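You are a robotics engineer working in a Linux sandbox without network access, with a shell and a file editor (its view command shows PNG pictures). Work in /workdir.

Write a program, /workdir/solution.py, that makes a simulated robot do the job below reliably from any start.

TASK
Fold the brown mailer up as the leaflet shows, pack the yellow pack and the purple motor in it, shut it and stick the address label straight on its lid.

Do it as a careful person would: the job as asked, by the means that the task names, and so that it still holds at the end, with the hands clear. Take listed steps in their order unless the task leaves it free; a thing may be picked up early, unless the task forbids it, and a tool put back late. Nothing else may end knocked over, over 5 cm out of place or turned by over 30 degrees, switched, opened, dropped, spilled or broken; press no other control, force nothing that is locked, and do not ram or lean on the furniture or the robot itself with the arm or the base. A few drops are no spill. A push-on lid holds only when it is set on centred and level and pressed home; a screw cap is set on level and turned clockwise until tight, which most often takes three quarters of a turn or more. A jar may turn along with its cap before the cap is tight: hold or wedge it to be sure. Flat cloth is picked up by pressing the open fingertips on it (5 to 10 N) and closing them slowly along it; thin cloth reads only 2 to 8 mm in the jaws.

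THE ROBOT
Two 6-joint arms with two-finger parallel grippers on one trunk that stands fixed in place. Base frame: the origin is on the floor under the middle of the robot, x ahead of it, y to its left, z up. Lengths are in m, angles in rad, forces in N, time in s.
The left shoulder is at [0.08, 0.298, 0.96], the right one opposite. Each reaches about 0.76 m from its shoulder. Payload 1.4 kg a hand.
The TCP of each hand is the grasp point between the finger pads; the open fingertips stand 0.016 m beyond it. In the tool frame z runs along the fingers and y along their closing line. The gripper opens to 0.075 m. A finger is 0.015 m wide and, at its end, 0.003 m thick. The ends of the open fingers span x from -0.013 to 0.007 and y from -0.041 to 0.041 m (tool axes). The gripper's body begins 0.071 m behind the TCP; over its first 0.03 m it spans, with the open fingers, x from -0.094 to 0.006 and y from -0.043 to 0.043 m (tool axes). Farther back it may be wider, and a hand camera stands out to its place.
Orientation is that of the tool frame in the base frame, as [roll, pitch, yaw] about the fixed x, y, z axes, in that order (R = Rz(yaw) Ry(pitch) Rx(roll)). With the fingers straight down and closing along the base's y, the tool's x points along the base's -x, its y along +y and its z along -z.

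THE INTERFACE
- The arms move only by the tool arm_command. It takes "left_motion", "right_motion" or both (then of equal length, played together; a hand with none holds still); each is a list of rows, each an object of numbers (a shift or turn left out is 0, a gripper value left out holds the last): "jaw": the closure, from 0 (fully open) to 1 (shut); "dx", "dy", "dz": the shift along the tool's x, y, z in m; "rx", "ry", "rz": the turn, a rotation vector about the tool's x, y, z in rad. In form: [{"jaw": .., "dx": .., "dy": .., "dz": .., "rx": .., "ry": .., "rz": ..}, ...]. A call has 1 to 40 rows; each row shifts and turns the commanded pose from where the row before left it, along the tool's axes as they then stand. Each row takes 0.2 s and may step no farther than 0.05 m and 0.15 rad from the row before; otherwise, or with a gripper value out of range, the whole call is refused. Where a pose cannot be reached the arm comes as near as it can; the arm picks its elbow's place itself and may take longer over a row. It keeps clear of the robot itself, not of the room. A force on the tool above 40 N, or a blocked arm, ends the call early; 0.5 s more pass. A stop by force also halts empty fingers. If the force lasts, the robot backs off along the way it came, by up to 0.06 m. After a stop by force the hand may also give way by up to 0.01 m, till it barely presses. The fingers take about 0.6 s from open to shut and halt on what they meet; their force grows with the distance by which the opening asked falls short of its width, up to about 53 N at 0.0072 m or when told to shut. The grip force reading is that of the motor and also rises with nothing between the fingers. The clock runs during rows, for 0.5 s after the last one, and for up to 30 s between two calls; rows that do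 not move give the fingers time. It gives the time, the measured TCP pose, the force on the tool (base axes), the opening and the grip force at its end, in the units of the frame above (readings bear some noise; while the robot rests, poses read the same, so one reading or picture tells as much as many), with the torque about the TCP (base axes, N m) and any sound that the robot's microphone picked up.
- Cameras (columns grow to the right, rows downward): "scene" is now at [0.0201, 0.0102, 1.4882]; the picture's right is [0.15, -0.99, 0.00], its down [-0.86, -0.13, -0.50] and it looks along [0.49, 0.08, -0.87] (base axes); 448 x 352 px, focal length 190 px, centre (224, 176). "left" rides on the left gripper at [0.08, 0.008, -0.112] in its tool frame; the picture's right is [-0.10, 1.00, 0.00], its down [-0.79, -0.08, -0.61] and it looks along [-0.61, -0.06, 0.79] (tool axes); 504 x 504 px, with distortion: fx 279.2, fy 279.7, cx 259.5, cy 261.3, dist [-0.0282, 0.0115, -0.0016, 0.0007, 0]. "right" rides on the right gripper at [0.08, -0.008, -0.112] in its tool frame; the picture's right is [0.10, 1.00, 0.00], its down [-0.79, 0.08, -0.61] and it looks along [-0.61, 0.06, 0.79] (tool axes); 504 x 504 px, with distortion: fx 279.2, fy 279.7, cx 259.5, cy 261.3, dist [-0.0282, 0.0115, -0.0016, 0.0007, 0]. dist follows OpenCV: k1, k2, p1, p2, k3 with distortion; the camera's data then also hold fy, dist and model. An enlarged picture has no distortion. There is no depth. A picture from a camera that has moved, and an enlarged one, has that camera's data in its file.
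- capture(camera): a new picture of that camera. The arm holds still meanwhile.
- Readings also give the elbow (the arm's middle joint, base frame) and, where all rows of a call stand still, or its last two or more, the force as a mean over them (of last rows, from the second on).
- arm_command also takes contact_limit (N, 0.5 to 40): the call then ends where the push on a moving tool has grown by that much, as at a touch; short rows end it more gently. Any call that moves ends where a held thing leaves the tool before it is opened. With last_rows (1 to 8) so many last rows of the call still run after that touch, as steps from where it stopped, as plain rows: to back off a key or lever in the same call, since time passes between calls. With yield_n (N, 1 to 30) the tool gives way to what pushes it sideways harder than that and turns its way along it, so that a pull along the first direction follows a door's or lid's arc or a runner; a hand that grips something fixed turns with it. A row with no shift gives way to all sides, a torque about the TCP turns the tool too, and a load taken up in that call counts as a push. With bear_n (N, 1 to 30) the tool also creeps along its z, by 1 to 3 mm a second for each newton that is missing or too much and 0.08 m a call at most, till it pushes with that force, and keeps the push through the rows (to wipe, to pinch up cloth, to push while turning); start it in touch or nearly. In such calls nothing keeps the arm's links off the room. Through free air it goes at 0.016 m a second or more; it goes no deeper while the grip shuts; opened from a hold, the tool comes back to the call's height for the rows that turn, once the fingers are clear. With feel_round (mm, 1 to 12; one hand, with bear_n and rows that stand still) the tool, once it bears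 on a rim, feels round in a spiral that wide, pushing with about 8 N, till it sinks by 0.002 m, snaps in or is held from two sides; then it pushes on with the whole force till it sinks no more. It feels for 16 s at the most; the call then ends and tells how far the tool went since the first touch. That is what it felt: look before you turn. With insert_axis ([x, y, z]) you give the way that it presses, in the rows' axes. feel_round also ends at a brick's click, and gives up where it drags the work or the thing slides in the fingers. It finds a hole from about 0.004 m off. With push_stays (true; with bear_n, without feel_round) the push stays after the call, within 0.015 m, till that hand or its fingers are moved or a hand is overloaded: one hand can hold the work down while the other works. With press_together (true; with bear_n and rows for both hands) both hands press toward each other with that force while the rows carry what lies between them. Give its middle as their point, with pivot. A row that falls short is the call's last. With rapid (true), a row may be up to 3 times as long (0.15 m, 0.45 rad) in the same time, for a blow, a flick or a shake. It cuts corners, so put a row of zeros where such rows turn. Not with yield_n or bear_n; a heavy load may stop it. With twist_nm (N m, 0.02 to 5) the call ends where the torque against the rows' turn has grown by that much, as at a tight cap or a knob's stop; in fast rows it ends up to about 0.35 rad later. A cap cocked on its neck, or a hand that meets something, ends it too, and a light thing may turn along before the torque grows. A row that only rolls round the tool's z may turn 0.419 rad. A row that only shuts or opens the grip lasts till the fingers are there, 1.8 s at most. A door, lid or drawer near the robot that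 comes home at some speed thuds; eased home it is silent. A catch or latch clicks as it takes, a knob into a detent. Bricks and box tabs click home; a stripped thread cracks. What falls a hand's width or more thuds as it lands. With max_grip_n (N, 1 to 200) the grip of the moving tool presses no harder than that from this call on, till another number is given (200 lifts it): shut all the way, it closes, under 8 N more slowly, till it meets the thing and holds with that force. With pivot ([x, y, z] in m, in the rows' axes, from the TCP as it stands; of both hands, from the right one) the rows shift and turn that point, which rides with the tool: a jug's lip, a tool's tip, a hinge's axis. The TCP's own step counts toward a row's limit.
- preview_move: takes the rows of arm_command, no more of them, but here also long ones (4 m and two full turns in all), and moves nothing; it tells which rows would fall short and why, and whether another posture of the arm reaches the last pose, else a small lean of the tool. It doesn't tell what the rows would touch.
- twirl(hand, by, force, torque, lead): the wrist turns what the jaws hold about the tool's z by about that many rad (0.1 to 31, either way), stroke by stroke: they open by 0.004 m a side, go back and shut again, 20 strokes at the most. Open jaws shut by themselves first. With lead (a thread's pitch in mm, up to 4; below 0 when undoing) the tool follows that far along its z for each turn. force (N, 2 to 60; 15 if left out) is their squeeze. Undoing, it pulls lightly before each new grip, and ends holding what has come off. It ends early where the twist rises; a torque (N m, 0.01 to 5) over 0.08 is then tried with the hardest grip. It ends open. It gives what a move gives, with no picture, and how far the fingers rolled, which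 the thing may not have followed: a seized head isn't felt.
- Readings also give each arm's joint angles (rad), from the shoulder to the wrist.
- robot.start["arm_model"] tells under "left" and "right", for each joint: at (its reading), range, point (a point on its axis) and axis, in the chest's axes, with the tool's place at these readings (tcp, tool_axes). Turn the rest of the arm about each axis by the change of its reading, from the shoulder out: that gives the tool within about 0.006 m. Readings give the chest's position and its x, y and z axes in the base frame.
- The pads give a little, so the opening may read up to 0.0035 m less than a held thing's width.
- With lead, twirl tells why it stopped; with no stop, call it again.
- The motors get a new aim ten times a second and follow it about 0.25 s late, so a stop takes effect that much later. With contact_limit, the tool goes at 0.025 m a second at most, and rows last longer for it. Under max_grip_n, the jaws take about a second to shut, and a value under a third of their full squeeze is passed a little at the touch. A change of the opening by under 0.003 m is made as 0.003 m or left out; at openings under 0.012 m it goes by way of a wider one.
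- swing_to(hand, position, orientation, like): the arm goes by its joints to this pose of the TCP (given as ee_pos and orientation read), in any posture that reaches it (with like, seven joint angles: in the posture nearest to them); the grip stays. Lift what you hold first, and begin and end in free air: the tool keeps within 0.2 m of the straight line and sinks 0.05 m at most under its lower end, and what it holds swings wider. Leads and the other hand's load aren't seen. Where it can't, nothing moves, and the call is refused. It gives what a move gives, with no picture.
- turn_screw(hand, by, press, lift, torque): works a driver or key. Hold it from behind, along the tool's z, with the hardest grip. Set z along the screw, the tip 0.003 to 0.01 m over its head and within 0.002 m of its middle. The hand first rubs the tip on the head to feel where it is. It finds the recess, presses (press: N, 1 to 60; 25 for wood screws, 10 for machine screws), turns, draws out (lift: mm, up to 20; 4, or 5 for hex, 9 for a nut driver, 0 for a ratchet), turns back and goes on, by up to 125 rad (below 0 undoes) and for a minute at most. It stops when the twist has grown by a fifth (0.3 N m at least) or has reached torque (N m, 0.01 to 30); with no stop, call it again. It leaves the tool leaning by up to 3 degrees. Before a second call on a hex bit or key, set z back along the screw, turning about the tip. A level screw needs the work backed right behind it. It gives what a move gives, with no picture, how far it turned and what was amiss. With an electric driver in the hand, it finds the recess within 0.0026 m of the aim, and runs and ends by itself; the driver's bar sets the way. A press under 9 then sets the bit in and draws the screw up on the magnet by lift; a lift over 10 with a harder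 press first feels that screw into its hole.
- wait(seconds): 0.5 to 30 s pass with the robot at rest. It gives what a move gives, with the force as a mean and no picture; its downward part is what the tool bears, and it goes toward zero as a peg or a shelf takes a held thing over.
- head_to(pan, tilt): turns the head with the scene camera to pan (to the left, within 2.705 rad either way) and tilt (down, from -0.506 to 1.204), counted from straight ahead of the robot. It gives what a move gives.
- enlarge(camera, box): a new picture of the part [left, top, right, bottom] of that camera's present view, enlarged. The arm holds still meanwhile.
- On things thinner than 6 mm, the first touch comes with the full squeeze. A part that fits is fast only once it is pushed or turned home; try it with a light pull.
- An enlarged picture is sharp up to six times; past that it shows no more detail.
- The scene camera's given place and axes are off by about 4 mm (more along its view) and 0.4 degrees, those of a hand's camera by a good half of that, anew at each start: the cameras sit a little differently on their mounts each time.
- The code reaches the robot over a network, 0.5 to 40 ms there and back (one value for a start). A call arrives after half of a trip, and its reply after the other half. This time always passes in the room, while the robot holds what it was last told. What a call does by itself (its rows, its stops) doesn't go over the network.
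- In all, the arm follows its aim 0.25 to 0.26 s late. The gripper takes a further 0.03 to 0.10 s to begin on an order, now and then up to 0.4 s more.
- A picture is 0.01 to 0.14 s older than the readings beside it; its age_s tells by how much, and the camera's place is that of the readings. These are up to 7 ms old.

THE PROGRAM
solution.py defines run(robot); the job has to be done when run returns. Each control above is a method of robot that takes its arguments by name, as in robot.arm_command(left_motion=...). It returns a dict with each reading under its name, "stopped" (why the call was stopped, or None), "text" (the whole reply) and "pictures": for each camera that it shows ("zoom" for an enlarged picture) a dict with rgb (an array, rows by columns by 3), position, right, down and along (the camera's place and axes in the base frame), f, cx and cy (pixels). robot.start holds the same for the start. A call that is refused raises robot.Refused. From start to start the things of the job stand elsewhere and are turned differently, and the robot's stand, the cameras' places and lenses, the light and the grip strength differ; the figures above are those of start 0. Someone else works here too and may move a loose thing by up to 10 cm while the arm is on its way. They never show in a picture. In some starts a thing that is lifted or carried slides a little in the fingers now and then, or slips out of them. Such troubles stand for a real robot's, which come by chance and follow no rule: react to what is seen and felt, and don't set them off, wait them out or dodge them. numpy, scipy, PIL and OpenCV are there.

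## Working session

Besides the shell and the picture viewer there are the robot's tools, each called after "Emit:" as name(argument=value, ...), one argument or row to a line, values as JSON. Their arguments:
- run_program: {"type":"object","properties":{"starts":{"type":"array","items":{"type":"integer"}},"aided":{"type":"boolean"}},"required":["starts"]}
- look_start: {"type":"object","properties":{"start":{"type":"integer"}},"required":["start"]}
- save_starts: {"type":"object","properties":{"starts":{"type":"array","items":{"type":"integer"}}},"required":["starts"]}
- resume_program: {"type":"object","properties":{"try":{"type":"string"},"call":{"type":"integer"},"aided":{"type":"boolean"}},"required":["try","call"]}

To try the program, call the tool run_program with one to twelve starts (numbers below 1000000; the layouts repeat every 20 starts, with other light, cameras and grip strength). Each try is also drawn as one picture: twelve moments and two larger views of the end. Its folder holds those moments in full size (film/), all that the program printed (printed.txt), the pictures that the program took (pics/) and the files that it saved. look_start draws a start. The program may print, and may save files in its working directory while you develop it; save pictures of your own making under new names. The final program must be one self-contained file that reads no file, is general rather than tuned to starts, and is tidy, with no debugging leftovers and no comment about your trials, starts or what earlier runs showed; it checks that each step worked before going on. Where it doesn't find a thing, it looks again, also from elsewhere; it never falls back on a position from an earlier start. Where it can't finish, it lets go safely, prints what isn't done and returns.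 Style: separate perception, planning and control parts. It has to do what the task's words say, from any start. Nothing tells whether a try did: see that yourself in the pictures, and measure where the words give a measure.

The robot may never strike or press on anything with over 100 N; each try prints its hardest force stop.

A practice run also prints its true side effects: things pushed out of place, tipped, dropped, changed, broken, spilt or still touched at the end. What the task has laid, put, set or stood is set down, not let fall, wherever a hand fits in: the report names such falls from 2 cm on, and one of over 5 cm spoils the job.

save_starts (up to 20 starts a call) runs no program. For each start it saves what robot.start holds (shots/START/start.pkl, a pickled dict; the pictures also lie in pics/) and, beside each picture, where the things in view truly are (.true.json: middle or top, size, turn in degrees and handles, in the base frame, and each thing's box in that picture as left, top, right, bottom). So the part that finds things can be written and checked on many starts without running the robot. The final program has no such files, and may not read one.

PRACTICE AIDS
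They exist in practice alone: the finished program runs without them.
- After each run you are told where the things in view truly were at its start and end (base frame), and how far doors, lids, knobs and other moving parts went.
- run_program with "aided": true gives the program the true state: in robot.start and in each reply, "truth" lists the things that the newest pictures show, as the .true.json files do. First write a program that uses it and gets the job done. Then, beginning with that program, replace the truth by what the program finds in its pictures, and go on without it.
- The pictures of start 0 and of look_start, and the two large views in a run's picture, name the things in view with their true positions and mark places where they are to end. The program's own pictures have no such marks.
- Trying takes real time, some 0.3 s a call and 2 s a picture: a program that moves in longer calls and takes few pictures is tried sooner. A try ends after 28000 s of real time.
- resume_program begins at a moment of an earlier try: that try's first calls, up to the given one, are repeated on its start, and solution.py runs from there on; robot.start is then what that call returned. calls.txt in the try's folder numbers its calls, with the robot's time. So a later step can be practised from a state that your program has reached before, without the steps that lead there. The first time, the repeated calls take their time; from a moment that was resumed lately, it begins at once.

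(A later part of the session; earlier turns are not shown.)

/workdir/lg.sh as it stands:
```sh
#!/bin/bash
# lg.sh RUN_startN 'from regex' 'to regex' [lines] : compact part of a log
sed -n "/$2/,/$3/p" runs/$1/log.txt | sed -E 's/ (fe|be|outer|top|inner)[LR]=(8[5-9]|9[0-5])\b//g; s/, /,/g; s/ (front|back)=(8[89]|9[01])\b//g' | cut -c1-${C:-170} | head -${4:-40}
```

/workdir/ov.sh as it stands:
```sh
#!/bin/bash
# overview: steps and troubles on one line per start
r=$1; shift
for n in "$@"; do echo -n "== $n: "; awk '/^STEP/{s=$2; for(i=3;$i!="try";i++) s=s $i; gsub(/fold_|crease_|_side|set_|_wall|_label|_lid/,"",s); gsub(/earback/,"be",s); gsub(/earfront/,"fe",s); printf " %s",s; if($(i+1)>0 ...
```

Emit:
run_program(
  starts=[53001,53022,53043,53068,53090,53112,53135,53158,53179,53196,53217,53224],
  aided=true,
)

```text
start 53001: the program ran to its end; ended at 1147 s after 605 calls; force stops 0; side effects: none; picture: runs/091_start53001/film.png
truly, at the start (base frame, m): brown mailer middle [0.465, -0.06, 0.75], turned -90.0 degrees; yellow pack middle [0.567, 0.15, 0.762], turned 59.0 degrees; brown mailer inside top [0.469, -0.06, 0.752], turned -90.0 degrees; purple motor middle [0.603, 0.314, 0.767], turned 2.0 degrees; address label middle [0.468, -0.375, 0.824], turned -90.0 degrees; brown mailer right front ear middle [0.383, -0.162, 0.75], turned to -0.0 degrees (shut 90.0, open 0.0); brown mailer front wall middle [0.381, -0.06, 0.75], turned to 0.0 degrees (shut 90.0, open 0.0); brown mailer right outer wall middle [0.465, -0.176, 0.75], turned to 0.0 degrees (shut 90.0, open 0.0); brown mailer right wall top middle [0.465, -0.212, 0.75], turned to -0.0 degrees (shut 90.0, open 0.0); brown mailer left front ear middle [0.382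, 0.043, 0.75], turned to -0.0 degrees (shut 90.0, open 0.0); brown mailer right inner wall middle [0.465, -0.247, 0.75], turned to -0.0 degrees (shut 90.0, open 0.0); brown mailer right back ear middle [0.548, -0.162, 0.75], turned to 0.0 degrees (shut 90.0, open 0.0); brown mailer left outer wall middle [0.465, 0.056, 0.75], turned to -0.0 degrees (shut 90.0, open 0.0); parcel board middle [0.54, -0.06, 0.744], turned -90.0 degrees; brown mailer back wall middle [0.549, -0.06, 0.75], turned to -0.0 degrees (shut 90.0, open 0.0); brown mailer left wall top middle [0.465, 0.092, 0.75], turned to -0.0 degrees (shut 90.0, open 0.0)
truly, at the end (base frame, m): brown mailer middle [0.411, 0.121, 0.75], turned -94.0 degrees; purple motor middle [0.409, 0.148, 0.77], turned -3.0 degrees; address label middle [0.416, 0.11, 0.815], turned -94.0 degrees; label feeder middle [0.511, -0.375, 0.786], turned -90.0 degrees; brown mailer left wall top middle [0.417, 0.201, 0.816], turned to 89.9 degrees (shut 90.0, open 0.0); brown mailer left outer wall middle [0.418, 0.204, 0.783], turned to 89.6 degrees (shut 90.0, open 0.0); brown mailer left inner wall middle [0.417, 0.197, 0.784], turned to 89.5 degrees (shut 90.0, open 0.0)
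truly, parts that move: brown mailer right front ear turns from 90 (shut) to 0 (open) degrees: -0 at the start, -12.4 to 165.8 on the way, 89.4 at the end; brown mailer front wall turns from 90 (shut) to 0 (open) degrees: 0 at the start, 0 to 140.9 on the way, 89.2 at the end; brown mailer right outer wall turns from 90 (shut) to 0 (open) degrees: 0 at the start, 0 to 90.4 on the way, 89.6 at the end; brown mailer right wall top turns from 90 (shut) to 0 (open) degrees: -0 at the start, -0 to 98 on the way, 89.9 at the end; brown mailer left front ear turns from 90 (shut) to 0 (open) degrees: -0 at the start, -12.4 to 169 on the way, 89.4 at the end; brown mailer right inner wall turns from 90 (shut) to 0 (open) degrees: -0 at the start, -0 to 110 on the way, 89.5 at the end; brown mailer right back ear turns from 90 (shut) to 0 (open) degrees: 0 at the start, -51.8 to 156.3 on the way, 89.5 at the end; brown mailer left outer wall turns from 90 (shut) to 0 (open) degrees: -0 at the start, -0 to 90.4 on the way, 89.6 at the end
DONE ('smooth_label', ())

start 53022: the program ran to its end; ended at 1402 s after 638 calls; force stops 0; side effects: none; picture: runs/091_start53022/film.png
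truly, at the start (base frame, m): brown mailer middle [0.484, 0.034, 0.75], turned 43.0 degrees; yellow pack middle [0.574, 0.303, 0.762], turned -67.0 degrees; brown mailer inside top [0.481, 0.037, 0.752], turned 43.0 degrees; purple motor middle [0.33, 0.331, 0.767], turned 87.0 degrees; address label middle [0.416, -0.242, 0.824], turned -90.0 degrees; brown mailer left inner wall middle [0.347, -0.094, 0.75], turned to -0.0 degrees (shut 90.0, open 0.0); brown mailer left wall top middle [0.373, -0.07, 0.75], turned to -0.0 degrees (shut 90.0, open 0.0); brown mailer left outer wall middle [0.399, -0.045, 0.75], turned to -0.0 degrees (shut 90.0, open 0.0); brown mailer left back ear middle [0.352, 0.024, 0.75], turned to 0.0 degrees (shut 90.0, open 0.0); brown mailer tuck flap middle [0.316, 0.213, 0.75], turned to -0.0 degrees (shut 90.0, open 0.0); brown mailer left lid wing middle [0.3, 0.09, 0.75], turned to 0.0 degrees (shut 90.0, open 0.0); brown mailer lid middle [0.37, 0.156, 0.75], turned to -0.0 degrees (shut 90.0, open 0.0); brown mailer left front ear middle [0.465, -0.096, 0.75], turned to -0.0 degrees (shut 90.0, open 0.0); label feeder middle [0.459, -0.242, 0.786], turned -90.0 degrees; brown mailer back wall middle [0.426, 0.095, 0.75], turned to -0.0 degrees (shut 90.0, open 0.0); brown mailer right lid wing middle [0.44, 0.221, 0.75], turned to 0.0 degrees (shut 90.0, open 0.0)
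truly, at the end (base frame, m): purple motor middle [0.458, 0.013, 0.77], turned 175.0 degrees; address label middle [0.46, -0.027, 0.815], turned -94.0 degrees; label feeder middle [0.459, -0.242, 0.786], turned -90.0 degrees; model lighthouse middle [0.59, -0.71, 0.866], turned -90.0 degrees; teal platter middle [0.59, -0.71, 0.814], turned -90.0 degrees
truly, parts that move: brown mailer left inner wall turns from 90 (shut) to 0 (open) degrees: -0 at the start, -0 to 110.8 on the way, 89.4 at the end; brown mailer left wall top turns from 90 (shut) to 0 (open) degrees: -0 at the start, -0 to 97.9 on the way, 89.9 at the end; brown mailer left outer wall turns from 90 (shut) to 0 (open) degrees: -0 at the start, -1.6 to 90.4 on the way, 89.6 at the end; brown mailer left back ear turns from 90 (shut) to 0 (open) degrees: 0 at the start, -28.7 to 154 on the way, 89.5 at the end; brown mailer tuck flap turns from 90 (shut) to 0 (open) degrees: -0 at the start, -1.5 to 115 on the way, 88.1 at the end; brown mailer left lid wing turns from 90 (shut) to 0 (open) degrees: 0 at the start, -53.2 to 167.6 on the way, 99.6 at the end; brown mailer lid turns from 90 (shut) to 0 (open) degrees: -0 at the start, -11.1 to 91.5 on the way, 91.5 at the end; brown mailer left front ear turns from 90 (shut) to 0 (open) degrees: -0 at the start, -14.3 to 166.7 on the way, 89.4 at the end
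DONE ('smooth_label', ())

start 53043: the program ran to its end; ended at 1009 s after 525 calls; force stops 0; side effects: none; picture: runs/091_start53043/film.png
truly, at the start (base frame, m): brown mailer middle [0.415, -0.01, 0.75], turned -90.0 degrees; yellow pack middle [0.58, 0.354, 0.762], turned -41.0 degrees; brown mailer inside top [0.419, -0.01, 0.752], turned -90.0 degrees; purple motor middle [0.569, 0.188, 0.767], turned 68.0 degrees; address label middle [0.418, -0.325, 0.824], turned -90.0 degrees; brown mailer right front ear middle [0.332, -0.112, 0.75], turned to -0.0 degrees (shut 90.0, open 0.0); brown mailer right outer wall middle [0.415, -0.126, 0.75], turned to 0.0 degrees (shut 90.0, open 0.0); brown mailer front wall middle [0.331, -0.01, 0.75], turned to 0.0 degrees (shut 90.0, open 0.0); brown mailer right wall top middle [0.415, -0.162, 0.75], turned to -0.0 degrees (shut 90.0, open 0.0); brown mailer right inner wall middle [0.415, -0.197, 0.75], turned to -0.0 degrees (shut 90.0, open 0.0); brown mailer right back ear middle [0.498, -0.112, 0.75], turned to 0.0 degrees (shut 90.0, open 0.0); brown mailer left front ear middle [0.332, 0.093, 0.75], turned to -0.0 degrees (shut 90.0, open 0.0); parcel board middle [0.49, -0.01, 0.744], turned -90.0 degrees; brown mailer back wall middle [0.499, -0.01, 0.75], turned to -0.0 degrees (shut 90.0, open 0.0); label feeder middle [0.461, -0.325, 0.786], turned -90.0 degrees; brown mailer left outer wall middle [0.415, 0.106, 0.75], turned to -0.0 degrees (shut 90.0, open 0.0)
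truly, at the end (base frame, m): purple motor middle [0.451, 0.055, 0.77], turned 10.0 degrees; address label middle [0.466, 0.016, 0.815], turned -83.0 degrees; label feeder middle [0.461, -0.325, 0.786], turned -90.0 degrees
truly, parts that move: brown mailer right front ear turns from 90 (shut) to 0 (open) degrees: -0 at the start, -9.2 to 160.1 on the way, 89.4 at the end; brown mailer right outer wall turns from 90 (shut) to 0 (open) degrees: 0 at the start, 0 to 90.3 on the way, 89.6 at the end; brown mailer front wall turns from 90 (shut) to 0 (open) degrees: 0 at the start, 0 to 139.5 on the way, 89.2 at the end; brown mailer right wall top turns from 90 (shut) to 0 (open) degrees: -0 at the start, -0 to 98.2 on the way, 90.3 at the end; brown mailer right inner wall turns from 90 (shut) to 0 (open) degrees: -0 at the start, -0 to 112.1 on the way, 89.1 at the end; brown mailer right back ear turns from 90 (shut) to 0 (open) degrees: 0 at the start, -46.6 to 149.3 on the way, 89.5 at the end; brown mailer left front ear turns from 90 (shut) to 0 (open) degrees: -0 at the start, -9.2 to 171.6 on the way, 89.4 at the end; brown mailer back wall turns from 90 (shut) to 0 (open) degrees: -0 at the start, -0 to 152.9 on the way, 91.2 at the end
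DONE ('smooth_label', ())

start 53068: the program ran to its end; ended at 1002 s after 496 calls; force stops 0; side effects: none; picture: runs/091_start53068/film.png
truly, at the start (base frame, m): brown mailer middle [0.413, 0.027, 0.75], turned -89.0 degrees; yellow pack middle [0.518, 0.387, 0.762], turned -144.0 degrees; brown mailer inside top [0.417, 0.027, 0.752], turned -89.0 degrees; purple motor middle [0.363, 0.379, 0.767], turned 159.0 degrees; address label middle [0.42, -0.287, 0.824], turned -89.0 degrees; brown mailer right front ear middle [0.332, -0.076, 0.75], turned to -0.0 degrees (shut 90.0, open 0.0); brown mailer front wall middle [0.329, 0.026, 0.75], turned to 0.0 degrees (shut 90.0, open 0.0); brown mailer right outer wall middle [0.414, -0.089, 0.75], turned to 0.0 degrees (shut 90.0, open 0.0); brown mailer right wall top middle [0.415, -0.124, 0.75], turned to -0.0 degrees (shut 90.0, open 0.0); brown mailer right inner wall middle [0.415, -0.159, 0.75], turned to -0.0 degrees (shut 90.0, open 0.0); brown mailer left front ear middle [0.329, 0.129, 0.75], turned to -0.0 degrees (shut 90.0, open 0.0); brown mailer right back ear middle [0.497, -0.074, 0.75], turned to 0.0 degrees (shut 90.0, open 0.0); parcel board middle [0.488, 0.028, 0.744], turned -89.0 degrees; brown mailer back wall middle [0.497, 0.028, 0.75], turned to -0.0 degrees (shut 90.0, open 0.0); brown mailer left outer wall middle [0.412, 0.143, 0.75], turned to -0.0 degrees (shut 90.0, open 0.0); label feeder middle [0.463, -0.287, 0.786], turned -89.0 degrees
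truly, at the end (base frame, m): brown mailer middle [0.444, 0.012, 0.75], turned -82.0 degrees; purple motor middle [0.443, 0.038, 0.77], turned -172.0 degrees; address label middle [0.449, 0.002, 0.815], turned -82.0 degrees; label feeder middle [0.463, -0.287, 0.786], turned -89.0 degrees; model lighthouse middle [0.59, -0.71, 0.866], turned -90.0 degrees; teal platter middle [0.59, -0.71, 0.814], turned -90.0 degrees
truly, parts that move: brown mailer right front ear turns from 90 (shut) to 0 (open) degrees: -0 at the start, -10.8 to 167.5 on the way, 89.4 at the end; brown mailer front wall turns from 90 (shut) to 0 (open) degrees: 0 at the start, 0 to 140.3 on the way, 89.2 at the end; brown mailer right outer wall turns from 90 (shut) to 0 (open) degrees: 0 at the start, 0 to 90.4 on the way, 89.6 at the end; brown mailer right wall top turns from 90 (shut) to 0 (open) degrees: -0 at the start, -0 to 98.2 on the way, 90 at the end; brown mailer right inner wall turns from 90 (shut) to 0 (open) degrees: -0 at the start, -0 to 109.5 on the way, 89.4 at the end; brown mailer left front ear turns from 90 (shut) to 0 (open) degrees: -0 at the start, -10.8 to 168.4 on the way, 89.4 at the end; brown mailer right back ear turns from 90 (shut) to 0 (open) degrees: 0 at the start, -51.1 to 153.2 on the way, 89.4 at the end; brown mailer back wall turns from 90 (shut) to 0 (open) degrees: -0 at the start, -0 to 154.2 on the way, 91.2 at the end
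DONE ('smooth_label', ())

start 53090: the program ran to its end; ended at 1047 s after 520 calls; force stops 0; side effects: none; picture: runs/091_start53090/film.png
truly, at the start (base frame, m): brown mailer middle [0.478, 0.103, 0.75], turned -151.0 degrees; yellow pack middle [0.351, 0.312, 0.762], turned 62.0 degrees; brown mailer inside top [0.48, 0.1, 0.752], turned -151.0 degrees; purple motor middle [0.451, 0.385, 0.767], turned 142.0 degrees; address label middle [0.412, -0.273, 0.824], turned -90.0 degrees; brown mailer right inner wall middle [0.314, 0.014, 0.75], turned to -0.0 degrees (shut 90.0, open 0.0); brown mailer right wall top middle [0.345, 0.03, 0.75], turned to -0.0 degrees (shut 90.0, open 0.0); brown mailer right outer wall middle [0.377, 0.048, 0.75], turned to 0.0 degrees (shut 90.0, open 0.0); brown mailer right back ear middle [0.428, -0.018, 0.75], turned to 0.0 degrees (shut 90.0, open 0.0); brown mailer right front ear middle [0.349, 0.127, 0.75], turned to -0.0 degrees (shut 90.0, open 0.0); brown mailer right lid wing middle [0.474, -0.088, 0.75], turned to 0.0 degrees (shut 90.0, open 0.0); brown mailer front wall middle [0.438, 0.177, 0.75], turned to 0.0 degrees (shut 90.0, open 0.0); parcel board middle [0.483, 0.042, 0.744], turned -90.0 degrees; brown mailer back wall middle [0.519, 0.03, 0.75], turned to -0.0 degrees (shut 90.0, open 0.0); label feeder middle [0.455, -0.273, 0.786], turned -90.0 degrees; brown mailer lid middle [0.558, -0.043, 0.75], turned to -0.0 degrees (shut 90.0, open 0.0)
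truly, at the end (base frame, m): brown mailer middle [0.48, -0.017, 0.75], turned -93.0 degrees; purple motor middle [0.482, 0.008, 0.77], turned 178.0 degrees; address label middle [0.485, -0.026, 0.815], turned -92.0 degrees; label feeder middle [0.455, -0.273, 0.786], turned -90.0 degrees; model lighthouse middle [0.59, -0.71, 0.866], turned -90.0 degrees; teal platter middle [0.59, -0.71, 0.814], turned -90.0 degrees
truly, parts that move: brown mailer right inner wall turns from 90 (shut) to 0 (open) degrees: -0 at the start, -0 to 111.4 on the way, 90.5 at the end; brown mailer right wall top turns from 90 (shut) to 0 (open) degrees: -0 at the start, -0 to 98.2 on the way, 88.9 at the end; brown mailer right outer wall turns from 90 (shut) to 0 (open) degrees: 0 at the start, 0 to 90.4 on the way, 89.6 at the end; brown mailer right back ear turns from 90 (shut) to 0 (open) degrees: 0 at the start, -28.8 to 150.7 on the way, 89.5 at the end; brown mailer right front ear turns from 90 (shut) to 0 (open) degrees: -0 at the start, -13.4 to 166 on the way, 89.4 at the end; brown mailer right lid wing turns from 90 (shut) to 0 (open) degrees: 0 at the start, 0 to 166.9 on the way, 99.2 at the end; brown mailer front wall turns from 90 (shut) to 0 (open) degrees: 0 at the start, 0 to 141.4 on the way, 89.2 at the end; brown mailer back wall turns from 90 (shut) to 0 (open) degrees: -0 at the start, -0 to 148.6 on the way, 91.1 at the end
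DONE ('smooth_label', ())

start 53112: the program ran to its end; ended at 959 s after 465 calls; force stops 0; side effects: none; picture: runs/091_start53112/film.png
truly, at the start (base frame, m): brown mailer middle [0.357, 0.03, 0.75], turned -91.0 degrees; yellow pack middle [0.504, 0.251, 0.762], turned -137.0 degrees; brown mailer inside top [0.361, 0.03, 0.752], turned -91.0 degrees; purple motor middle [0.288, 0.35, 0.767], turned 112.0 degrees; address label middle [0.355, -0.285, 0.824], turned -91.0 degrees; brown mailer left inner wall middle [0.36, 0.216, 0.75], turned to -0.0 degrees (shut 90.0, open 0.0); brown mailer left wall top middle [0.359, 0.181, 0.75], turned to -0.0 degrees (shut 90.0, open 0.0); brown mailer left outer wall middle [0.359, 0.146, 0.75], turned to -0.0 degrees (shut 90.0, open 0.0); brown mailer left front ear middle [0.276, 0.133, 0.75], turned to -0.0 degrees (shut 90.0, open 0.0); brown mailer left back ear middle [0.441, 0.131, 0.75], turned to 0.0 degrees (shut 90.0, open 0.0); brown mailer right front ear middle [0.273, -0.072, 0.75], turned to -0.0 degrees (shut 90.0, open 0.0); brown mailer front wall middle [0.273, 0.031, 0.75], turned to 0.0 degrees (shut 90.0, open 0.0); brown mailer right outer wall middle [0.355, -0.086, 0.75], turned to 0.0 degrees (shut 90.0, open 0.0); brown mailer right wall top middle [0.355, -0.122, 0.75], turned to -0.0 degrees (shut 90.0, open 0.0); brown mailer right inner wall middle [0.354, -0.157, 0.75], turned to -0.0 degrees (shut 90.0, open 0.0); brown mailer left lid wing middle [0.525, 0.123, 0.75], turned to 0.0 degrees (shut 90.0, open 0.0)
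truly, at the end (base frame, m): purple motor middle [0.432, 0.035, 0.77], turned -173.0 degrees; address label middle [0.44, -0.001, 0.815], turned -82.0 degrees; label feeder middle [0.399, -0.286, 0.786], turned -91.0 degrees; model lighthouse middle [0.54, -0.71, 0.866], turned -90.0 degrees; teal platter middle [0.54, -0.71, 0.814], turned -90.0 degrees
truly, parts that move: brown mailer left inner wall turns from 90 (shut) to 0 (open) degrees: -0 at the start, -0 to 111.7 on the way, 89.2 at the end; brown mailer left wall top turns from 90 (shut) to 0 (open) degrees: -0 at the start, -0.1 to 98.1 on the way, 90.2 at the end; brown mailer left outer wall turns from 90 (shut) to 0 (open) degrees: -0 at the start, -0 to 90.4 on the way, 89.6 at the end; brown mailer left front ear turns from 90 (shut) to 0 (open) degrees: -0 at the start, -13.2 to 167.8 on the way, 89.4 at the end; brown mailer left back ear turns from 90 (shut) to 0 (open) degrees: 0 at the start, -49.4 to 164.7 on the way, 89.5 at the end; brown mailer right front ear turns from 90 (shut) to 0 (open) degrees: -0 at the start, -13.2 to 168.8 on the way, 89.4 at the end; brown mailer front wall turns from 90 (shut) to 0 (open) degrees: 0 at the start, 0 to 142 on the way, 89.2 at the end; brown mailer right outer wall turns from 90 (shut) to 0 (open) degrees: 0 at the start, 0 to 90.4 on the way, 89.6 at the end
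DONE ('smooth_label', ())

start 53135: the program ran to its end; ended at 1092 s after 534 calls; force stops 0; side effects: none; picture: runs/091_start53135/film.png
truly, at the start (base frame, m): brown mailer middle [0.359, 0.187, 0.75], turned -104.0 degrees; yellow pack middle [0.532, 0.365, 0.762], turned -111.0 degrees; brown mailer inside top [0.363, 0.186, 0.752], turned -104.0 degrees; purple motor middle [0.467, 0.465, 0.767], turned 154.0 degrees; address label middle [0.365, -0.217, 0.824], turned -90.0 degrees; brown mailer right inner wall middle [0.314, 0.006, 0.75], turned to -0.0 degrees (shut 90.0, open 0.0); brown mailer right wall top middle [0.323, 0.04, 0.75], turned to -0.0 degrees (shut 90.0, open 0.0); brown mailer right outer wall middle [0.331, 0.075, 0.75], turned to 0.0 degrees (shut 90.0, open 0.0); brown mailer right front ear middle [0.254, 0.107, 0.75], turned to -0.0 degrees (shut 90.0, open 0.0); brown mailer right back ear middle [0.415, 0.068, 0.75], turned to 0.0 degrees (shut 90.0, open 0.0); brown mailer front wall middle [0.278, 0.207, 0.75], turned to 0.0 degrees (shut 90.0, open 0.0); parcel board middle [0.439, 0.098, 0.744], turned -90.0 degrees; brown mailer back wall middle [0.441, 0.167, 0.75], turned to -0.0 degrees (shut 90.0, open 0.0); brown mailer right lid wing middle [0.497, 0.054, 0.75], turned to 0.0 degrees (shut 90.0, open 0.0); label feeder middle [0.408, -0.217, 0.786], turned -90.0 degrees; brown mailer left front ear middle [0.303, 0.307, 0.75], turned to -0.0 degrees (shut 90.0, open 0.0)
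truly, at the end (base frame, m): brown mailer middle [0.439, 0.024, 0.75], turned -80.0 degrees; purple motor middle [0.435, 0.051, 0.77], turned -170.0 degrees; address label middle [0.444, 0.013, 0.815], turned -80.0 degrees; label feeder middle [0.408, -0.217, 0.786], turned -91.0 degrees; model lighthouse middle [0.54, -0.66, 0.866], turned -90.0 degrees; teal platter middle [0.54, -0.66, 0.814], turned -90.0 degrees
truly, parts that move: brown mailer right inner wall turns from 90 (shut) to 0 (open) degrees: -0 at the start, -0 to 110.3 on the way, 88.7 at the end; brown mailer right wall top turns from 90 (shut) to 0 (open) degrees: -0 at the start, -0 to 98.2 on the way, 90.7 at the end; brown mailer right outer wall turns from 90 (shut) to 0 (open) degrees: 0 at the start, 0 to 90.4 on the way, 89.6 at the end; brown mailer right front ear turns from 90 (shut) to 0 (open) degrees: -0 at the start, -12.9 to 160.5 on the way, 89.4 at the end; brown mailer right back ear turns from 90 (shut) to 0 (open) degrees: 0 at the start, -50.5 to 149.1 on the way, 89.5 at the end; brown mailer front wall turns from 90 (shut) to 0 (open) degrees: 0 at the start, 0 to 141.1 on the way, 89.2 at the end; brown mailer back wall turns from 90 (shut) to 0 (open) degrees: -0 at the start, -0 to 154 on the way, 91.2 at the end; brown mailer right lid wing turns from 90 (shut) to 0 (open) degrees: 0 at the start, 0 to 172 on the way, 102.1 at the end
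DONE ('smooth_label', ())

start 53158: the program ran to its end; ended at 987 s after 502 calls; force stops 0; side effects: none; picture: runs/091_start53158/film.png
truly, at the start (base frame, m): brown mailer middle [0.456, -0.061, 0.75], turned -90.0 degrees; yellow pack middle [0.659, 0.127, 0.762], turned 132.0 degrees; brown mailer inside top [0.46, -0.061, 0.752], turned -90.0 degrees; purple motor middle [0.438, 0.283, 0.767], turned -167.0 degrees; address label middle [0.461, -0.376, 0.824], turned -90.0 degrees; brown mailer left front ear middle [0.373, 0.041, 0.75], turned to -0.0 degrees (shut 90.0, open 0.0); brown mailer left inner wall middle [0.455, 0.126, 0.75], turned to -0.0 degrees (shut 90.0, open 0.0); brown mailer left wall top middle [0.456, 0.091, 0.75], turned to -0.0 degrees (shut 90.0, open 0.0); brown mailer left outer wall middle [0.456, 0.055, 0.75], turned to -0.0 degrees (shut 90.0, open 0.0); brown mailer front wall middle [0.373, -0.061, 0.75], turned to 0.0 degrees (shut 90.0, open 0.0); brown mailer left back ear middle [0.538, 0.042, 0.75], turned to 0.0 degrees (shut 90.0, open 0.0); label feeder middle [0.504, -0.376, 0.786], turned -90.0 degrees; parcel board middle [0.531, -0.06, 0.744], turned -90.0 degrees; brown mailer back wall middle [0.541, -0.06, 0.75], turned to -0.0 degrees (shut 90.0, open 0.0); brown mailer right front ear middle [0.375, -0.164, 0.75], turned to -0.0 degrees (shut 90.0, open 0.0); brown mailer right inner wall middle [0.458, -0.248, 0.75], turned to -0.0 degrees (shut 90.0, open 0.0)
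truly, at the end (base frame, m): purple motor middle [0.444, 0.017, 0.77], turned 175.0 degrees; address label middle [0.441, -0.021, 0.815], turned -98.0 degrees; label feeder middle [0.504, -0.376, 0.786], turned -90.0 degrees; brown mailer right wall top middle [0.426, -0.089, 0.816], turned to 89.9 degrees (shut 90.0, open 0.0)
truly, parts that move: brown mailer left front ear turns from 90 (shut) to 0 (open) degrees: -0 at the start, -11.4 to 167.9 on the way, 89.5 at the end; brown mailer left inner wall turns from 90 (shut) to 0 (open) degrees: -0 at the start, -0 to 110.3 on the way, 86.9 at the end; brown mailer left wall top turns from 90 (shut) to 0 (open) degrees: -0 at the start, -0.1 to 98.1 on the way, 92.5 at the end; brown mailer left outer wall turns from 90 (shut) to 0 (open) degrees: -0 at the start, -0 to 90.3 on the way, 89.6 at the end; brown mailer front wall turns from 90 (shut) to 0 (open) degrees: 0 at the start, 0 to 140.4 on the way, 89.2 at the end; brown mailer left back ear turns from 90 (shut) to 0 (open) degrees: 0 at the start, -52.9 to 166.6 on the way, 89.5 at the end; brown mailer back wall turns from 90 (shut) to 0 (open) degrees: -0 at the start, -0 to 154.7 on the way, 91.2 at the end; brown mailer right front ear turns from 90 (shut) to 0 (open) degrees: -0 at the start, -11.4 to 165.6 on the way, 89.4 at the end
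DONE ('smooth_label', ())

start 53179: the program ran to its end; ended at 1154 s after 575 calls; force stops 0; side effects: none; picture: runs/091_start53179/film.png
truly, at the start (base frame, m): brown mailer middle [0.402, -0.1, 0.75], turned -69.0 degrees; yellow pack middle [0.479, 0.215, 0.762], turned 52.0 degrees; brown mailer inside top [0.406, -0.098, 0.752], turned -69.0 degrees; purple motor middle [0.346, 0.281, 0.767], turned 150.0 degrees; address label middle [0.414, -0.394, 0.824], turned -89.0 degrees; brown mailer right front ear middle [0.362, -0.225, 0.75], turned to -0.0 degrees (shut 90.0, open 0.0); brown mailer left inner wall middle [0.334, 0.074, 0.75], turned to -0.0 degrees (shut 90.0, open 0.0); brown mailer front wall middle [0.324, -0.13, 0.75], turned to 0.0 degrees (shut 90.0, open 0.0); brown mailer left wall top middle [0.347, 0.042, 0.75], turned to -0.0 degrees (shut 90.0, open 0.0); brown mailer right outer wall middle [0.444, -0.208, 0.75], turned to 0.0 degrees (shut 90.0, open 0.0); brown mailer left outer wall middle [0.36, 0.008, 0.75], turned to -0.0 degrees (shut 90.0, open 0.0); brown mailer right wall top middle [0.457, -0.241, 0.75], turned to -0.0 degrees (shut 90.0, open 0.0); brown mailer right inner wall middle [0.47, -0.274, 0.75], turned to -0.0 degrees (shut 90.0, open 0.0); brown mailer left front ear middle [0.288, -0.034, 0.75], turned to -0.0 degrees (shut 90.0, open 0.0); brown mailer left back ear middle [0.442, 0.026, 0.75], turned to 0.0 degrees (shut 90.0, open 0.0); brown mailer right back ear middle [0.516, -0.165, 0.75], turned to 0.0 degrees (shut 90.0, open 0.0)
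truly, at the end (base frame, m): brown mailer middle [0.461, -0.014, 0.75], turned -94.0 degrees; purple motor middle [0.465, 0.01, 0.77], turned 176.0 degrees; address label middle [0.464, -0.025, 0.815], turned -95.0 degrees; label feeder middle [0.457, -0.393, 0.786], turned -89.0 degrees
truly, parts that move: brown mailer right front ear turns from 90 (shut) to 0 (open) degrees: -0 at the start, -12.4 to 167.1 on the way, 89.4 at the end; brown mailer left inner wall turns from 90 (shut) to 0 (open) degrees: -0 at the start, -0.2 to 110.7 on the way, 89.2 at the end; brown mailer front wall turns from 90 (shut) to 0 (open) degrees: 0 at the start, 0 to 140.9 on the way, 89.2 at the end; brown mailer left wall top turns from 90 (shut) to 0 (open) degrees: -0 at the start, -0 to 91.9 on the way, 90.2 at the end; brown mailer right outer wall turns from 90 (shut) to 0 (open) degrees: 0 at the start, 0 to 90.4 on the way, 89.6 at the end; brown mailer left outer wall turns from 90 (shut) to 0 (open) degrees: -0 at the start, -0 to 90.4 on the way, 89.6 at the end; brown mailer right wall top turns from 90 (shut) to 0 (open) degrees: -0 at the start, -0 to 98 on the way, 90.1 at the end; brown mailer right inner wall turns from 90 (shut) to 0 (open) degrees: -0 at the start, -0 to 110.2 on the way, 89.3 at the end
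DONE ('smooth_label', ())

start 53196: the program ran to its end; ended at 1073 s after 523 calls; force stops 0; side effects: none; picture: runs/091_start53196/film.png
truly, at the start (base frame, m): brown mailer middle [0.463, 0.169, 0.75], turned -91.0 degrees; yellow pack middle [0.624, 0.355, 0.762], turned -179.0 degrees; brown mailer inside top [0.467, 0.169, 0.752], turned -91.0 degrees; purple motor middle [0.509, 0.501, 0.767], turned -86.0 degrees; address label middle [0.463, -0.146, 0.824], turned -91.0 degrees; brown mailer right front ear middle [0.379, 0.068, 0.75], turned to -0.0 degrees (shut 90.0, open 0.0); brown mailer left front ear middle [0.381, 0.273, 0.75], turned to -0.0 degrees (shut 90.0, open 0.0); brown mailer left inner wall middle [0.465, 0.356, 0.75], turned to -0.0 degrees (shut 90.0, open 0.0); brown mailer right inner wall middle [0.461, -0.017, 0.75], turned to -0.0 degrees (shut 90.0, open 0.0); brown mailer left wall top middle [0.464, 0.321, 0.75], turned to -0.0 degrees (shut 90.0, open 0.0); brown mailer right wall top middle [0.462, 0.018, 0.75], turned to -0.0 degrees (shut 90.0, open 0.0); brown mailer left outer wall middle [0.464, 0.285, 0.75], turned to -0.0 degrees (shut 90.0, open 0.0); brown mailer right outer wall middle [0.462, 0.053, 0.75], turned to 0.0 degrees (shut 90.0, open 0.0); brown mailer front wall middle [0.379, 0.17, 0.75], turned to 0.0 degrees (shut 90.0, open 0.0); label feeder middle [0.506, -0.146, 0.786], turned -91.0 degrees; brown mailer left back ear middle [0.546, 0.271, 0.75], turned to 0.0 degrees (shut 90.0, open 0.0)
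truly, at the end (base frame, m): purple motor middle [0.457, 0.052, 0.77], turned -172.0 degrees; address label middle [0.458, 0.018, 0.815], turned -82.0 degrees; model lighthouse middle [0.64, -0.61, 0.866], turned -90.0 degrees; teal platter middle [0.64, -0.61, 0.814], turned -90.0 degrees; label feeder middle [0.506, -0.146, 0.786], turned -91.0 degrees
truly, parts that move: brown mailer right front ear turns from 90 (shut) to 0 (open) degrees: -0 at the start, -11.7 to 162.5 on the way, 89.4 at the end; brown mailer left front ear turns from 90 (shut) to 0 (open) degrees: -0 at the start, -11.7 to 168 on the way, 89.5 at the end; brown mailer left inner wall turns from 90 (shut) to 0 (open) degrees: -0 at the start, -0 to 110.7 on the way, 87.1 at the end; brown mailer right inner wall turns from 90 (shut) to 0 (open) degrees: -0 at the start, -0 to 111.1 on the way, 89 at the end; brown mailer left wall top turns from 90 (shut) to 0 (open) degrees: -0 at the start, -0 to 98.1 on the way, 92.2 at the end; brown mailer right wall top turns from 90 (shut) to 0 (open) degrees: -0 at the start, -0.4 to 98.2 on the way, 90.4 at the end; brown mailer left outer wall turns from 90 (shut) to 0 (open) degrees: -0 at the start, -0 to 90.4 on the way, 89.6 at the end; brown mailer right outer wall turns from 90 (shut) to 0 (open) degrees: 0 at the start, -0.4 to 90.3 on the way, 89.6 at the end
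DONE ('smooth_label', ())

start 53217: the program ran to its end; ended at 1087 s after 547 calls; force stops 1, the hardest at 40 N; side effects: none; picture: runs/091_start53217/film.png
truly, at the start (base frame, m): brown mailer middle [0.519, -0.087, 0.75], turned 32.0 degrees; yellow pack middle [0.679, 0.183, 0.762], turned -111.0 degrees; brown mailer inside top [0.517, -0.084, 0.752], turned 32.0 degrees; purple motor middle [0.427, 0.308, 0.767], turned 130.0 degrees; address label middle [0.468, -0.375, 0.824], turned -90.0 degrees; brown mailer left inner wall middle [0.361, -0.186, 0.75], turned to -0.0 degrees (shut 90.0, open 0.0); brown mailer left wall top middle [0.39, -0.168, 0.75], turned to -0.0 degrees (shut 90.0, open 0.0); brown mailer tuck flap middle [0.389, 0.121, 0.75], turned to -0.0 degrees (shut 90.0, open 0.0); brown mailer left outer wall middle [0.421, -0.149, 0.75], turned to -0.0 degrees (shut 90.0, open 0.0); brown mailer left lid wing middle [0.35, 0.003, 0.75], turned to 0.0 degrees (shut 90.0, open 0.0); brown mailer lid middle [0.431, 0.054, 0.75], turned to -0.0 degrees (shut 90.0, open 0.0); brown mailer left back ear middle [0.388, -0.072, 0.75], turned to 0.0 degrees (shut 90.0, open 0.0); brown mailer left front ear middle [0.476, -0.211, 0.75], turned to -0.0 degrees (shut 90.0, open 0.0); brown mailer back wall middle [0.474, -0.016, 0.75], turned to -0.0 degrees (shut 90.0, open 0.0); brown mailer right lid wing middle [0.512, 0.105, 0.75], turned to 0.0 degrees (shut 90.0, open 0.0); label feeder middle [0.511, -0.375, 0.786], turned -90.0 degrees
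truly, at the end (base frame, m): purple motor middle [0.453, 0.014, 0.77], turned 176.0 degrees; address label middle [0.452, -0.021, 0.815], turned -94.0 degrees; label feeder middle [0.511, -0.375, 0.786], turned -90.0 degrees
truly, parts that move: brown mailer left inner wall turns from 90 (shut) to 0 (open) degrees: -0 at the start, -0 to 111.3 on the way, 89 at the end; brown mailer left wall top turns from 90 (shut) to 0 (open) degrees: -0 at the start, -0 to 98 on the way, 90.4 at the end; brown mailer tuck flap turns from 90 (shut) to 0 (open) degrees: -0 at the start, -1.4 to 115 on the way, 88.1 at the end; brown mailer left outer wall turns from 90 (shut) to 0 (open) degrees: -0 at the start, -0 to 90.3 on the way, 89.6 at the end; brown mailer left lid wing turns from 90 (shut) to 0 (open) degrees: 0 at the start, -1.1 to 161.6 on the way, 96 at the end; brown mailer lid turns from 90 (shut) to 0 (open) degrees: -0 at the start, -7 to 91.5 on the way, 91.5 at the end; brown mailer left back ear turns from 90 (shut) to 0 (open) degrees: 0 at the start, -46.8 to 164.7 on the way, 89.5 at the end; brown mailer left front ear turns from 90 (shut) to 0 (open) degrees: -0 at the start, -27.9 to 166.4 on the way, 89.5 at the end
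DONE ('smooth_label', ())

start 53224: the program ran to its end; ended at 1152 s after 583 calls; force stops 0; side effects: none; picture: runs/091_start53224/film.png
truly, at the start (base frame, m): brown mailer middle [0.358, 0.193, 0.75], turned -90.0 degrees; yellow pack middle [0.531, 0.51, 0.762], turned 68.0 degrees; brown mailer inside top [0.362, 0.193, 0.752], turned -90.0 degrees; purple motor middle [0.263, 0.405, 0.767], turned 130.0 degrees; address label middle [0.358, -0.122, 0.824], turned -90.0 degrees; brown mailer right front ear middle [0.275, 0.091, 0.75], turned to -0.0 degrees (shut 90.0, open 0.0); brown mailer right inner wall middle [0.356, 0.006, 0.75], turned to -0.0 degrees (shut 90.0, open 0.0); brown mailer right wall top middle [0.357, 0.041, 0.75], turned to -0.0 degrees (shut 90.0, open 0.0); brown mailer right outer wall middle [0.357, 0.077, 0.75], turned to 0.0 degrees (shut 90.0, open 0.0); brown mailer left inner wall middle [0.359, 0.38, 0.75], turned to -0.0 degrees (shut 90.0, open 0.0); brown mailer left wall top middle [0.359, 0.345, 0.75], turned to -0.0 degrees (shut 90.0, open 0.0); brown mailer left front ear middle [0.276, 0.296, 0.75], turned to -0.0 degrees (shut 90.0, open 0.0); brown mailer left outer wall middle [0.359, 0.309, 0.75], turned to -0.0 degrees (shut 90.0, open 0.0); label feeder middle [0.401, -0.122, 0.786], turned -90.0 degrees; brown mailer front wall middle [0.274, 0.194, 0.75], turned to 0.0 degrees (shut 90.0, open 0.0); brown mailer right back ear middle [0.44, 0.09, 0.75], turned to 0.0 degrees (shut 90.0, open 0.0)
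truly, at the end (base frame, m): brown mailer middle [0.377, 0.152, 0.75], turned -91.0 degrees; brown mailer inside top [0.381, 0.152, 0.752], turned -91.0 degrees; purple motor middle [0.378, 0.177, 0.77], turned 179.0 degrees; address label middle [0.382, 0.143, 0.815], turned -91.0 degrees; model lighthouse middle [0.54, -0.61, 0.866], turned -90.0 degrees; teal platter middle [0.54, -0.61, 0.814], turned -90.0 degrees; brown mailer left wall top middle [0.378, 0.233, 0.815], turned to 90.6 degrees (shut 90.0, open 0.0); brown mailer left outer wall middle [0.378, 0.236, 0.783], turned to 89.6 degrees (shut 90.0, open 0.0); brown mailer left inner wall middle [0.378, 0.229, 0.784], turned to 88.8 degrees (shut 90.0, open 0.0); brown mailer left lid wing middle [0.38, 0.219, 0.79], turned to 102.8 degrees (shut 90.0, open 0.0); label feeder middle [0.401, -0.122, 0.786], turned -91.0 degrees; brown mailer front wall middle [0.325, 0.153, 0.783], turned to 89.2 degrees (shut 90.0, open 0.0); brown mailer lid middle [0.378, 0.152, 0.813], turned to 91.5 degrees (shut 90.0, open 0.0); brown mailer tuck flap middle [0.328, 0.153, 0.782], turned to 88.1 degrees (shut 90.0, open 0.0)
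truly, parts that move: brown mailer right front ear turns from 90 (shut) to 0 (open) degrees: -0 at the start, -10.7 to 166.5 on the way, 89.4 at the end; brown mailer right inner wall turns from 90 (shut) to 0 (open) degrees: -0 at the start, -0 to 109.9 on the way, 89.2 at the end; brown mailer right wall top turns from 90 (shut) to 0 (open) degrees: -0 at the start, -0 to 98.2 on the way, 90.1 at the end; brown mailer right outer wall turns from 90 (shut) to 0 (open) degrees: 0 at the start, 0 to 90.4 on the way, 89.6 at the end; brown mailer left inner wall turns from 90 (shut) to 0 (open) degrees: -0 at the start, -0.1 to 111.4 on the way, 88.8 at the end; brown mailer left wall top turns from 90 (shut) to 0 (open) degrees: -0 at the start, -0 to 97.4 on the way, 90.6 at the end; brown mailer left front ear turns from 90 (shut) to 0 (open) degrees: -0 at the start, -10.7 to 172 on the way, 89.4 at the end; brown mailer left outer wall turns from 90 (shut) to 0 (open) degrees: -0 at the start, -0 to 90.4 on the way, 89.6 at the end
DONE ('smooth_label', ())
```

```bash
cd /workdir; ./ov.sh 091 53001 53022 53043 53068 53090 53112 53135 53158 53179 53196 53217 53224 | sed 's/ => DONE.*t=/ t=/' | cut -c1-620; grep -H FORCED runs/091*/log.txt
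```

```text
== 53001:  begin front back back68 beL~ beL beR feL feR back87 rollL seatL flatten_wingR rollR~ rollR seatL seatR packpack~ packpack[the jaws missed the pack] packpack#1@344~ packpack#1@358 packmotor~ packmotor wingL wingR tuck~ tuck shut~ nudgepack[no room to shift the pack] shut[forced abort] nudgepack#1@516[no room to shift the pack] nudgemotor[no room to shift the motor] nudgemotor#1@528[no room to shift the motor] shut#1@534 stick smooth t=1147 cpu=226
== 53022:  begin~ begin~ begin front back~ back back68 beL back68#1@177 beL#1@189[no room to fold the back_earL] beL#2@195 beR~ beR feL feR back87 beR#1@269~ beR#1@283 back87#1@295 rollR~ rollR seatR~ seatR flatten_wingL~ flatten_wingL rollL~ rollL seatL seatR packpack~ packpack packmotor wingL wingR tuck~ tuck shut stick smooth t=1402 cpu=362
== 53043:  begin front back back68 beL~ beL beR feL feR back87 rollL seatL rollR~ rollR seatL seatR packpack~ packpack packmotor~ packmotor wingL wingR tuck~ tuck shut[the jaws slid off the lid] nudgemotor[no room to shift the motor] nudgemotor#1@450[no room to shift the motor] shut#1@456 stick smooth t=1009 cpu=196
== 53068:  begin front back back68 beL beR~ beR feL feR back87 rollL~ rollL seatL rollR~ rollR seatL seatR packpack~ packpack[the pack has been moved] packpack packmotor wingL wingR tuck~ tuck shut stick smooth t=1001 cpu=203
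== 53090:  begin front back~ back back68 beL~ beL beR~ beR feL feR back87 rollL seatL rollR~ rollR seatL seatR packpack~ packpack packmotor wingL wingR tuck~ tuck shut[forced abort] shut#1@453 stick smooth t=1046 cpu=227
== 53112:  begin front back back68 beL beR~ beR feL feR back87 rollL seatL rollR~ rollR seatL seatR packpack~ packpack packmotor wingL wingR tuck~ tuck shut stick smooth t=958 cpu=193
== 53135:  begin front back back68 beL~ beL beR~ beR feL feR back87 rollL~ rollL seatL rollR~ rollR seatL seatR packpack~ packpack packmotor wingL wingR~ wingR tuck~ tuck shut[forced abort] shut#1@464 stick smooth t=1092 cpu=237
== 53158:  begin front back back68 beL~ beL beR feL feR back87 rollL~ rollL seatL rollR seatL seatR packpack~ packpack packmotor~ packmotor wingL wingR tuck~ tuck shut[the jaws slid off the lid] shut#1@432 stick smooth t=986 cpu=191
== 53179:  begin front back back68 beL beR~ beR feL feR back87 rollL~ back87#1@211 rollL seatL flatten_wingR rollR~ rollR seatL seatR packpack~ packpack packpack#1@376 packmotor wingL wingR wingL#1@452 tuck~ tuck shut[the jaws slid off the lid] shut#1@506 stick smooth t=1153 cpu=236
== 53196:  begin front back~ back back68 beL~ beL beR~ beR beR#1@189 feL feR back87 rollL seatL rollR~ rollR seatL seatR packpack~ packpack packmotor wingL wingR~ wingR tuck~ tuck shut stick smooth t=1072 cpu=242
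== 53217:  begin front back~ back back68 beL[stopped in row 5 (left hand): the forc] beL#1@157~ beL#1@171 beR~ beR feL feR back87 rollL seatL rollR~ rollR seatL seatR packpack~ packpack packpack#1@383 packmotor wingL wingR tuck~ tuck shut stick smooth t=1087 cpu=245
== 53224:  begin front back back68 beL beR feL feR back87 rollL~ rollL seatL rollR~ rollR seatL seatR packpack~ packpack packmotor packmotor#1@359 wingL wingR~ wingR wingL#1@424~ wingL#1@438 tuck~ tuck shut~ shut[the jaws slid off the lid] shut#1@512 stick smooth t=1151 cpu=248
runs/091_start53001/log.txt:  FORCED 1
runs/091_start53043/log.txt:  FORCED 0
runs/091_start53090/log.txt:  FORCED 1
runs/091_start53135/log.txt:  FORCED 1
runs/091_start53158/log.txt:  FORCED 0
runs/091_start53179/log.txt:  FORCED 0
runs/091_start53224/log.txt:  FORCED 0
```

```bash
cd /workdir && for s in 53043 53224; do C=150 ./lg.sh 091_start$s 'FORCED' 'STEP stick' 60 | grep -v "route\|TEXT\|nudge\|shift" | sed -n '5,30p' | grep -v ' 1[1-4] c\| [49] c\| 10 c'; done; echo; C=220 ./lg.sh 091_start53217 'STEP set_back_wall 68' 'STEP fold_ear back L try 1' 30 | tail -14; echo; C=220 ./lg.sh 091_start53001 'STEP pack pack' 'STEP pack pack try 1' 30 | tail -11
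```

```text
     5 c434 l o63 e[17,4,8] F[3,-2,2] | 508 36 -83.0 lid=21 tuck=62 wingL=102 wingR=101
     6 c435 l o63 e[16,4,10] F[3,-1,2] | 508 36 -83.0 lid=33 tuck=62 wingL=102 wingR=101
  TROUBLE Trouble the jaws slid off the lid
  look p443 507 22 -82.9 lid=13 tuck=63 feL=97 wingL=97 beR=80 wingR=102  | packIN 34 4 92 (1 -0 2) motorIN -29 -23 -105 (-20 0 163) feeder 446 -337 -
  look p449 507 21 -83.0 lid=13 tuck=63 feL=97 wingL=97 beR=80 wingR=103  | packIN 34 3 91 (-1 -1 1) motorIN -26 -24 -97 (-20 -3 170) feeder 446 -337 
  look p455 507 22 -82.9 lid=13 tuck=63 feL=97 wingL=97 beR=80 wingR=103  | packIN 34 3 90 (-1 -1 1) motorIN -26 -24 -97 (-20 -3 170) feeder 446 -337 
STEP shut_lid try 1 call 456 t=900
  plan shut the lid left u=2.08e-08 across=22.7 flip=0.26 first_lean=5 room 17 cost 8 3s 
     1 c459 l o54 e[-2,-1,1] F[3,-1,2] | 508 36 -83.0 lid=12 tuck=63 wingL=102 wingR=101
     2 c460 l o55 e[1,1,-4] F[2,-2,2] | 508 36 -83.0 lid=17 tuck=97 wingL=102 wingR=101
     3 c461 l o38 e[0,1,-1] F[1,-1,5] | 509 36 -83.0 lid=22 tuck=115 wingL=102 wingR=101
     5 c463 l o38 e[4,2,4] F[0,-1,5] | 509 36 -83.0 lid=42 tuck=115 wingL=102 wingR=101
     6 c464 l o39 e[3,2,4] F[-1,0,3] | 509 36 -83.0 lid=54 tuck=115 wingL=102 wingR=101
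     7 c465 l o42 e[3,2,6] F[-2,0,4] | 510 36 -83.0 lid=61 tuck=115 wingL=102 wingR=101
     8 c466 l o45 e[-4,2,-4] F[1,-1,2] | 510 36 -83.0 lid=78 tuck=100 wingL=102 wingR=101
  look p475 509 21 -83.1 lid=94 tuck=90 feL=97 wingL=97 beR=80 wingR=103  | packIN 34 3 90 (-1 -1 0) motorIN -26 -24 -97 (-19 -3 170) feeder 446 -337 
STEP stick_label try 0 call 476 t=934
     5 c503 l o64 e[15,-1,4] F[3,0,1] | 425 152 -91.0 lid=27 tuck=63 wingL=103 wingR=101
     6 c504 l o64 e[16,-3,7] F[3,1,2] | 425 152 -91.0 lid=35 tuck=63 wingL=103 wingR=101
  TROUBLE Trouble the jaws slid off the lid
  look p511 425 153 -90.9 lid=13 tuck=64 feL=97(!89) wingL=104 wingR=93  | packIN 35 7 96 (2 1 3) motorIN -24 4 -97 (2 -1 -6) feeder 390 -119 -90 (3 2
STEP shut_lid try 1 call 512 t=1042
  plan shut the lid left u=-1.26e-06 across=0.00202 flip=0.284 first_lean=0.336 room 16 cost 4 3s 
     1 c515 l o55 e[-2,0,-2] F[1,0,1] | 425 152 -91.0 lid=13 tuck=65 wingL=103 wingR=101
     2 c516 l o55 e[2,-1,-2] F[-1,1,2] | 425 152 -91.0 lid=16 tuck=96 wingL=103 wingR=101
     3 c517 l o39 e[1,1,0] F[-1,-2,4] | 425 152 -91.0 lid=22 tuck=115 wingL=103 wingR=101
     5 c519 l o40 e[1,0,2] F[-1,0,5] | 426 152 -91.0 lid=43 tuck=115 wingL=103 wingR=101
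     6 c520 l o40 e[2,1,2] F[-3,0,4] | 426 152 -91.0 lid=56 tuck=115 wingL=103 wingR=101
     7 c521 l o44 e[5,-1,5] F[-3,1,3] | 429 152 -91.0 lid=63 tuck=115 wingL=103 wingR=101
     8 c522 l o44 e[2,-3,-3] F[-1,1,1] | 429 151 -91.0 lid=77 tuck=102 wingL=103 wingR=101
  look p531 430 152 -90.6 lid=94 tuck=90 feL=97(!89) wingL=104 wingR=94  | packIN 35 7 96 (3 1 2) motorIN -24 4 -97 (4 -1 -6) feeder 390 -119 -90 (3 2
STEP stick_label try 0 call 532 t=1076

     3 c131 l o0 e[-1,0,2] F[-1,0,0] r o3 e[-2,0,3] F[-4,0,14] | 474 -85 -29.0 feL=-13 beL=-24 feR=-13 beR=-24
     5 c133 l o0 e[-2,1,-2] F[1,-2,0] r o3 e[-1,0,3] F[-1,-1,13] | 474 -85 -29.0 back=66 feL=-13 beL=-24 feR=-13 beR=-24
     11 c134 l o0 e[1,-1,-1] F[1,0,0] r o36 e[-1,1,-3] F[-1,0,-1] | 476 -84 -29.0 front=76 back=75 feL=-13 beL=-23 feR=-13
  look p136 473 -81 -29.5 front=75 back=74 feL=-13 beL=-21 feR=-9 beR=-8 outerR=4 innerR=-4  | pack 675 184 75 (-1 -1 6) motor 426 311 135 (2 -0 5) feeder 495 -371 -91 (-1 1 -1)
STEP fold_ear back L try 0 call 137 t=282
  plan fold the back_earL left hold_u=0.0309 hold_skew=8.09 hold_flip=0.536 heading=333 tilt=54 roll=80.7 last_heading=377 last_tilt=46.7 last_roll=136 turn_at=73.9 v=0.0687 room 6 cost 32 8s 
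  plan fold the back_earL left hold_u=0.0329 hold_skew=10.7 hold_flip=0.649 heading=333 tilt=55.9 roll=82.2 last_heading=379 last_tilt=47.3 last_roll=142 turn_at=58.9 v=0.0687 room 8 cost 26 10s ELSEWHERE 489 -36 -39.9 f
     1 c140 l o0 e[1,0,-2] F[0,0,0] r o36 e[0,-1,4] F[1,0,0] | 476 -84 -29.0 front=76 back=75 feL=-13 beL=-23 feR=-13 beR=-22
     2 c142 l o0 e[1,0,-2] F[0,0,1] r o3 e[-1,-1,2] F[0,0,0] | 476 -84 -29.0 front=74 back=75 feL=-13 beL=-23 feR=-13
     3 c143 l o0 e[1,0,-2] F[1,0,0] r o3 e[-1,-1,2] F[2,-1,12] | 476 -84 -29.0 back=75 feL=-13 beL=-23 feR=-13 beR=-22
   TEXT 144 arm_command ['stopped in row 5 (left hand): the force on the tool passed its limit at 40 N (the readings are from after the stop); the commanded pose is now the measured one']
  TROUBLE Trouble stopped in row 5 (left hand): the force on the tool passed its limit at 40 N (the readings are from after the stop); the commanded pose is now the measured one
  look p156 474 -81 -29.7 front=85 back=75 feL=-13 beL=-22 feR=-10 beR=-8 outerR=6 topR=-5 innerR=-5  | pack 675 184 75 (-1 -1 6) motor 425 311 135 (1 0 5) feeder 495 -371 -91 (-1 1 -1)
STEP fold_ear back L try 1 call 157 t=327

  close p359 pack 549 144 59 (-2 -2 -0) motor 593 307 2 (2 -3 0) feeder 488 -378 -90 (0 1 -0)
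  plan move the pack left quarter=2.85 tilt=35.7 lean=22 turn=0 about=-0.319 room -0 cost 69 1s 
     1 c362 l o68 e[-1,-2,1] F[1,-1,1] | 562 -56 -90.0
  confirm 0.08 p363
     2 c367 l o68 e[1,1,1] F[-1,0,0] | 562 -56 -90.0
     3 c369 l o45 e[3,1,0] F[0,0,0] | 562 -56 -90.0
     4 c370 l o41 e[0,1,-4] F[-4,3,1] | 562 -56 -90.0
     6 c372 l o41 e[0,1,-1] F[1,0,0] | 562 -56 -90.0 wingR=-6
     7 c374 l o41 e[0,0,2] F[3,-2,0] | 562 -56 -90.0 wingR=-6
     8 c378 l o41 e[1,1,2] F[0,-1,3] | 562 -56 -90.0
     9 c379 l o39 e[0,0,-1] F[0,-1,4] | 562 -56 -90.0
```

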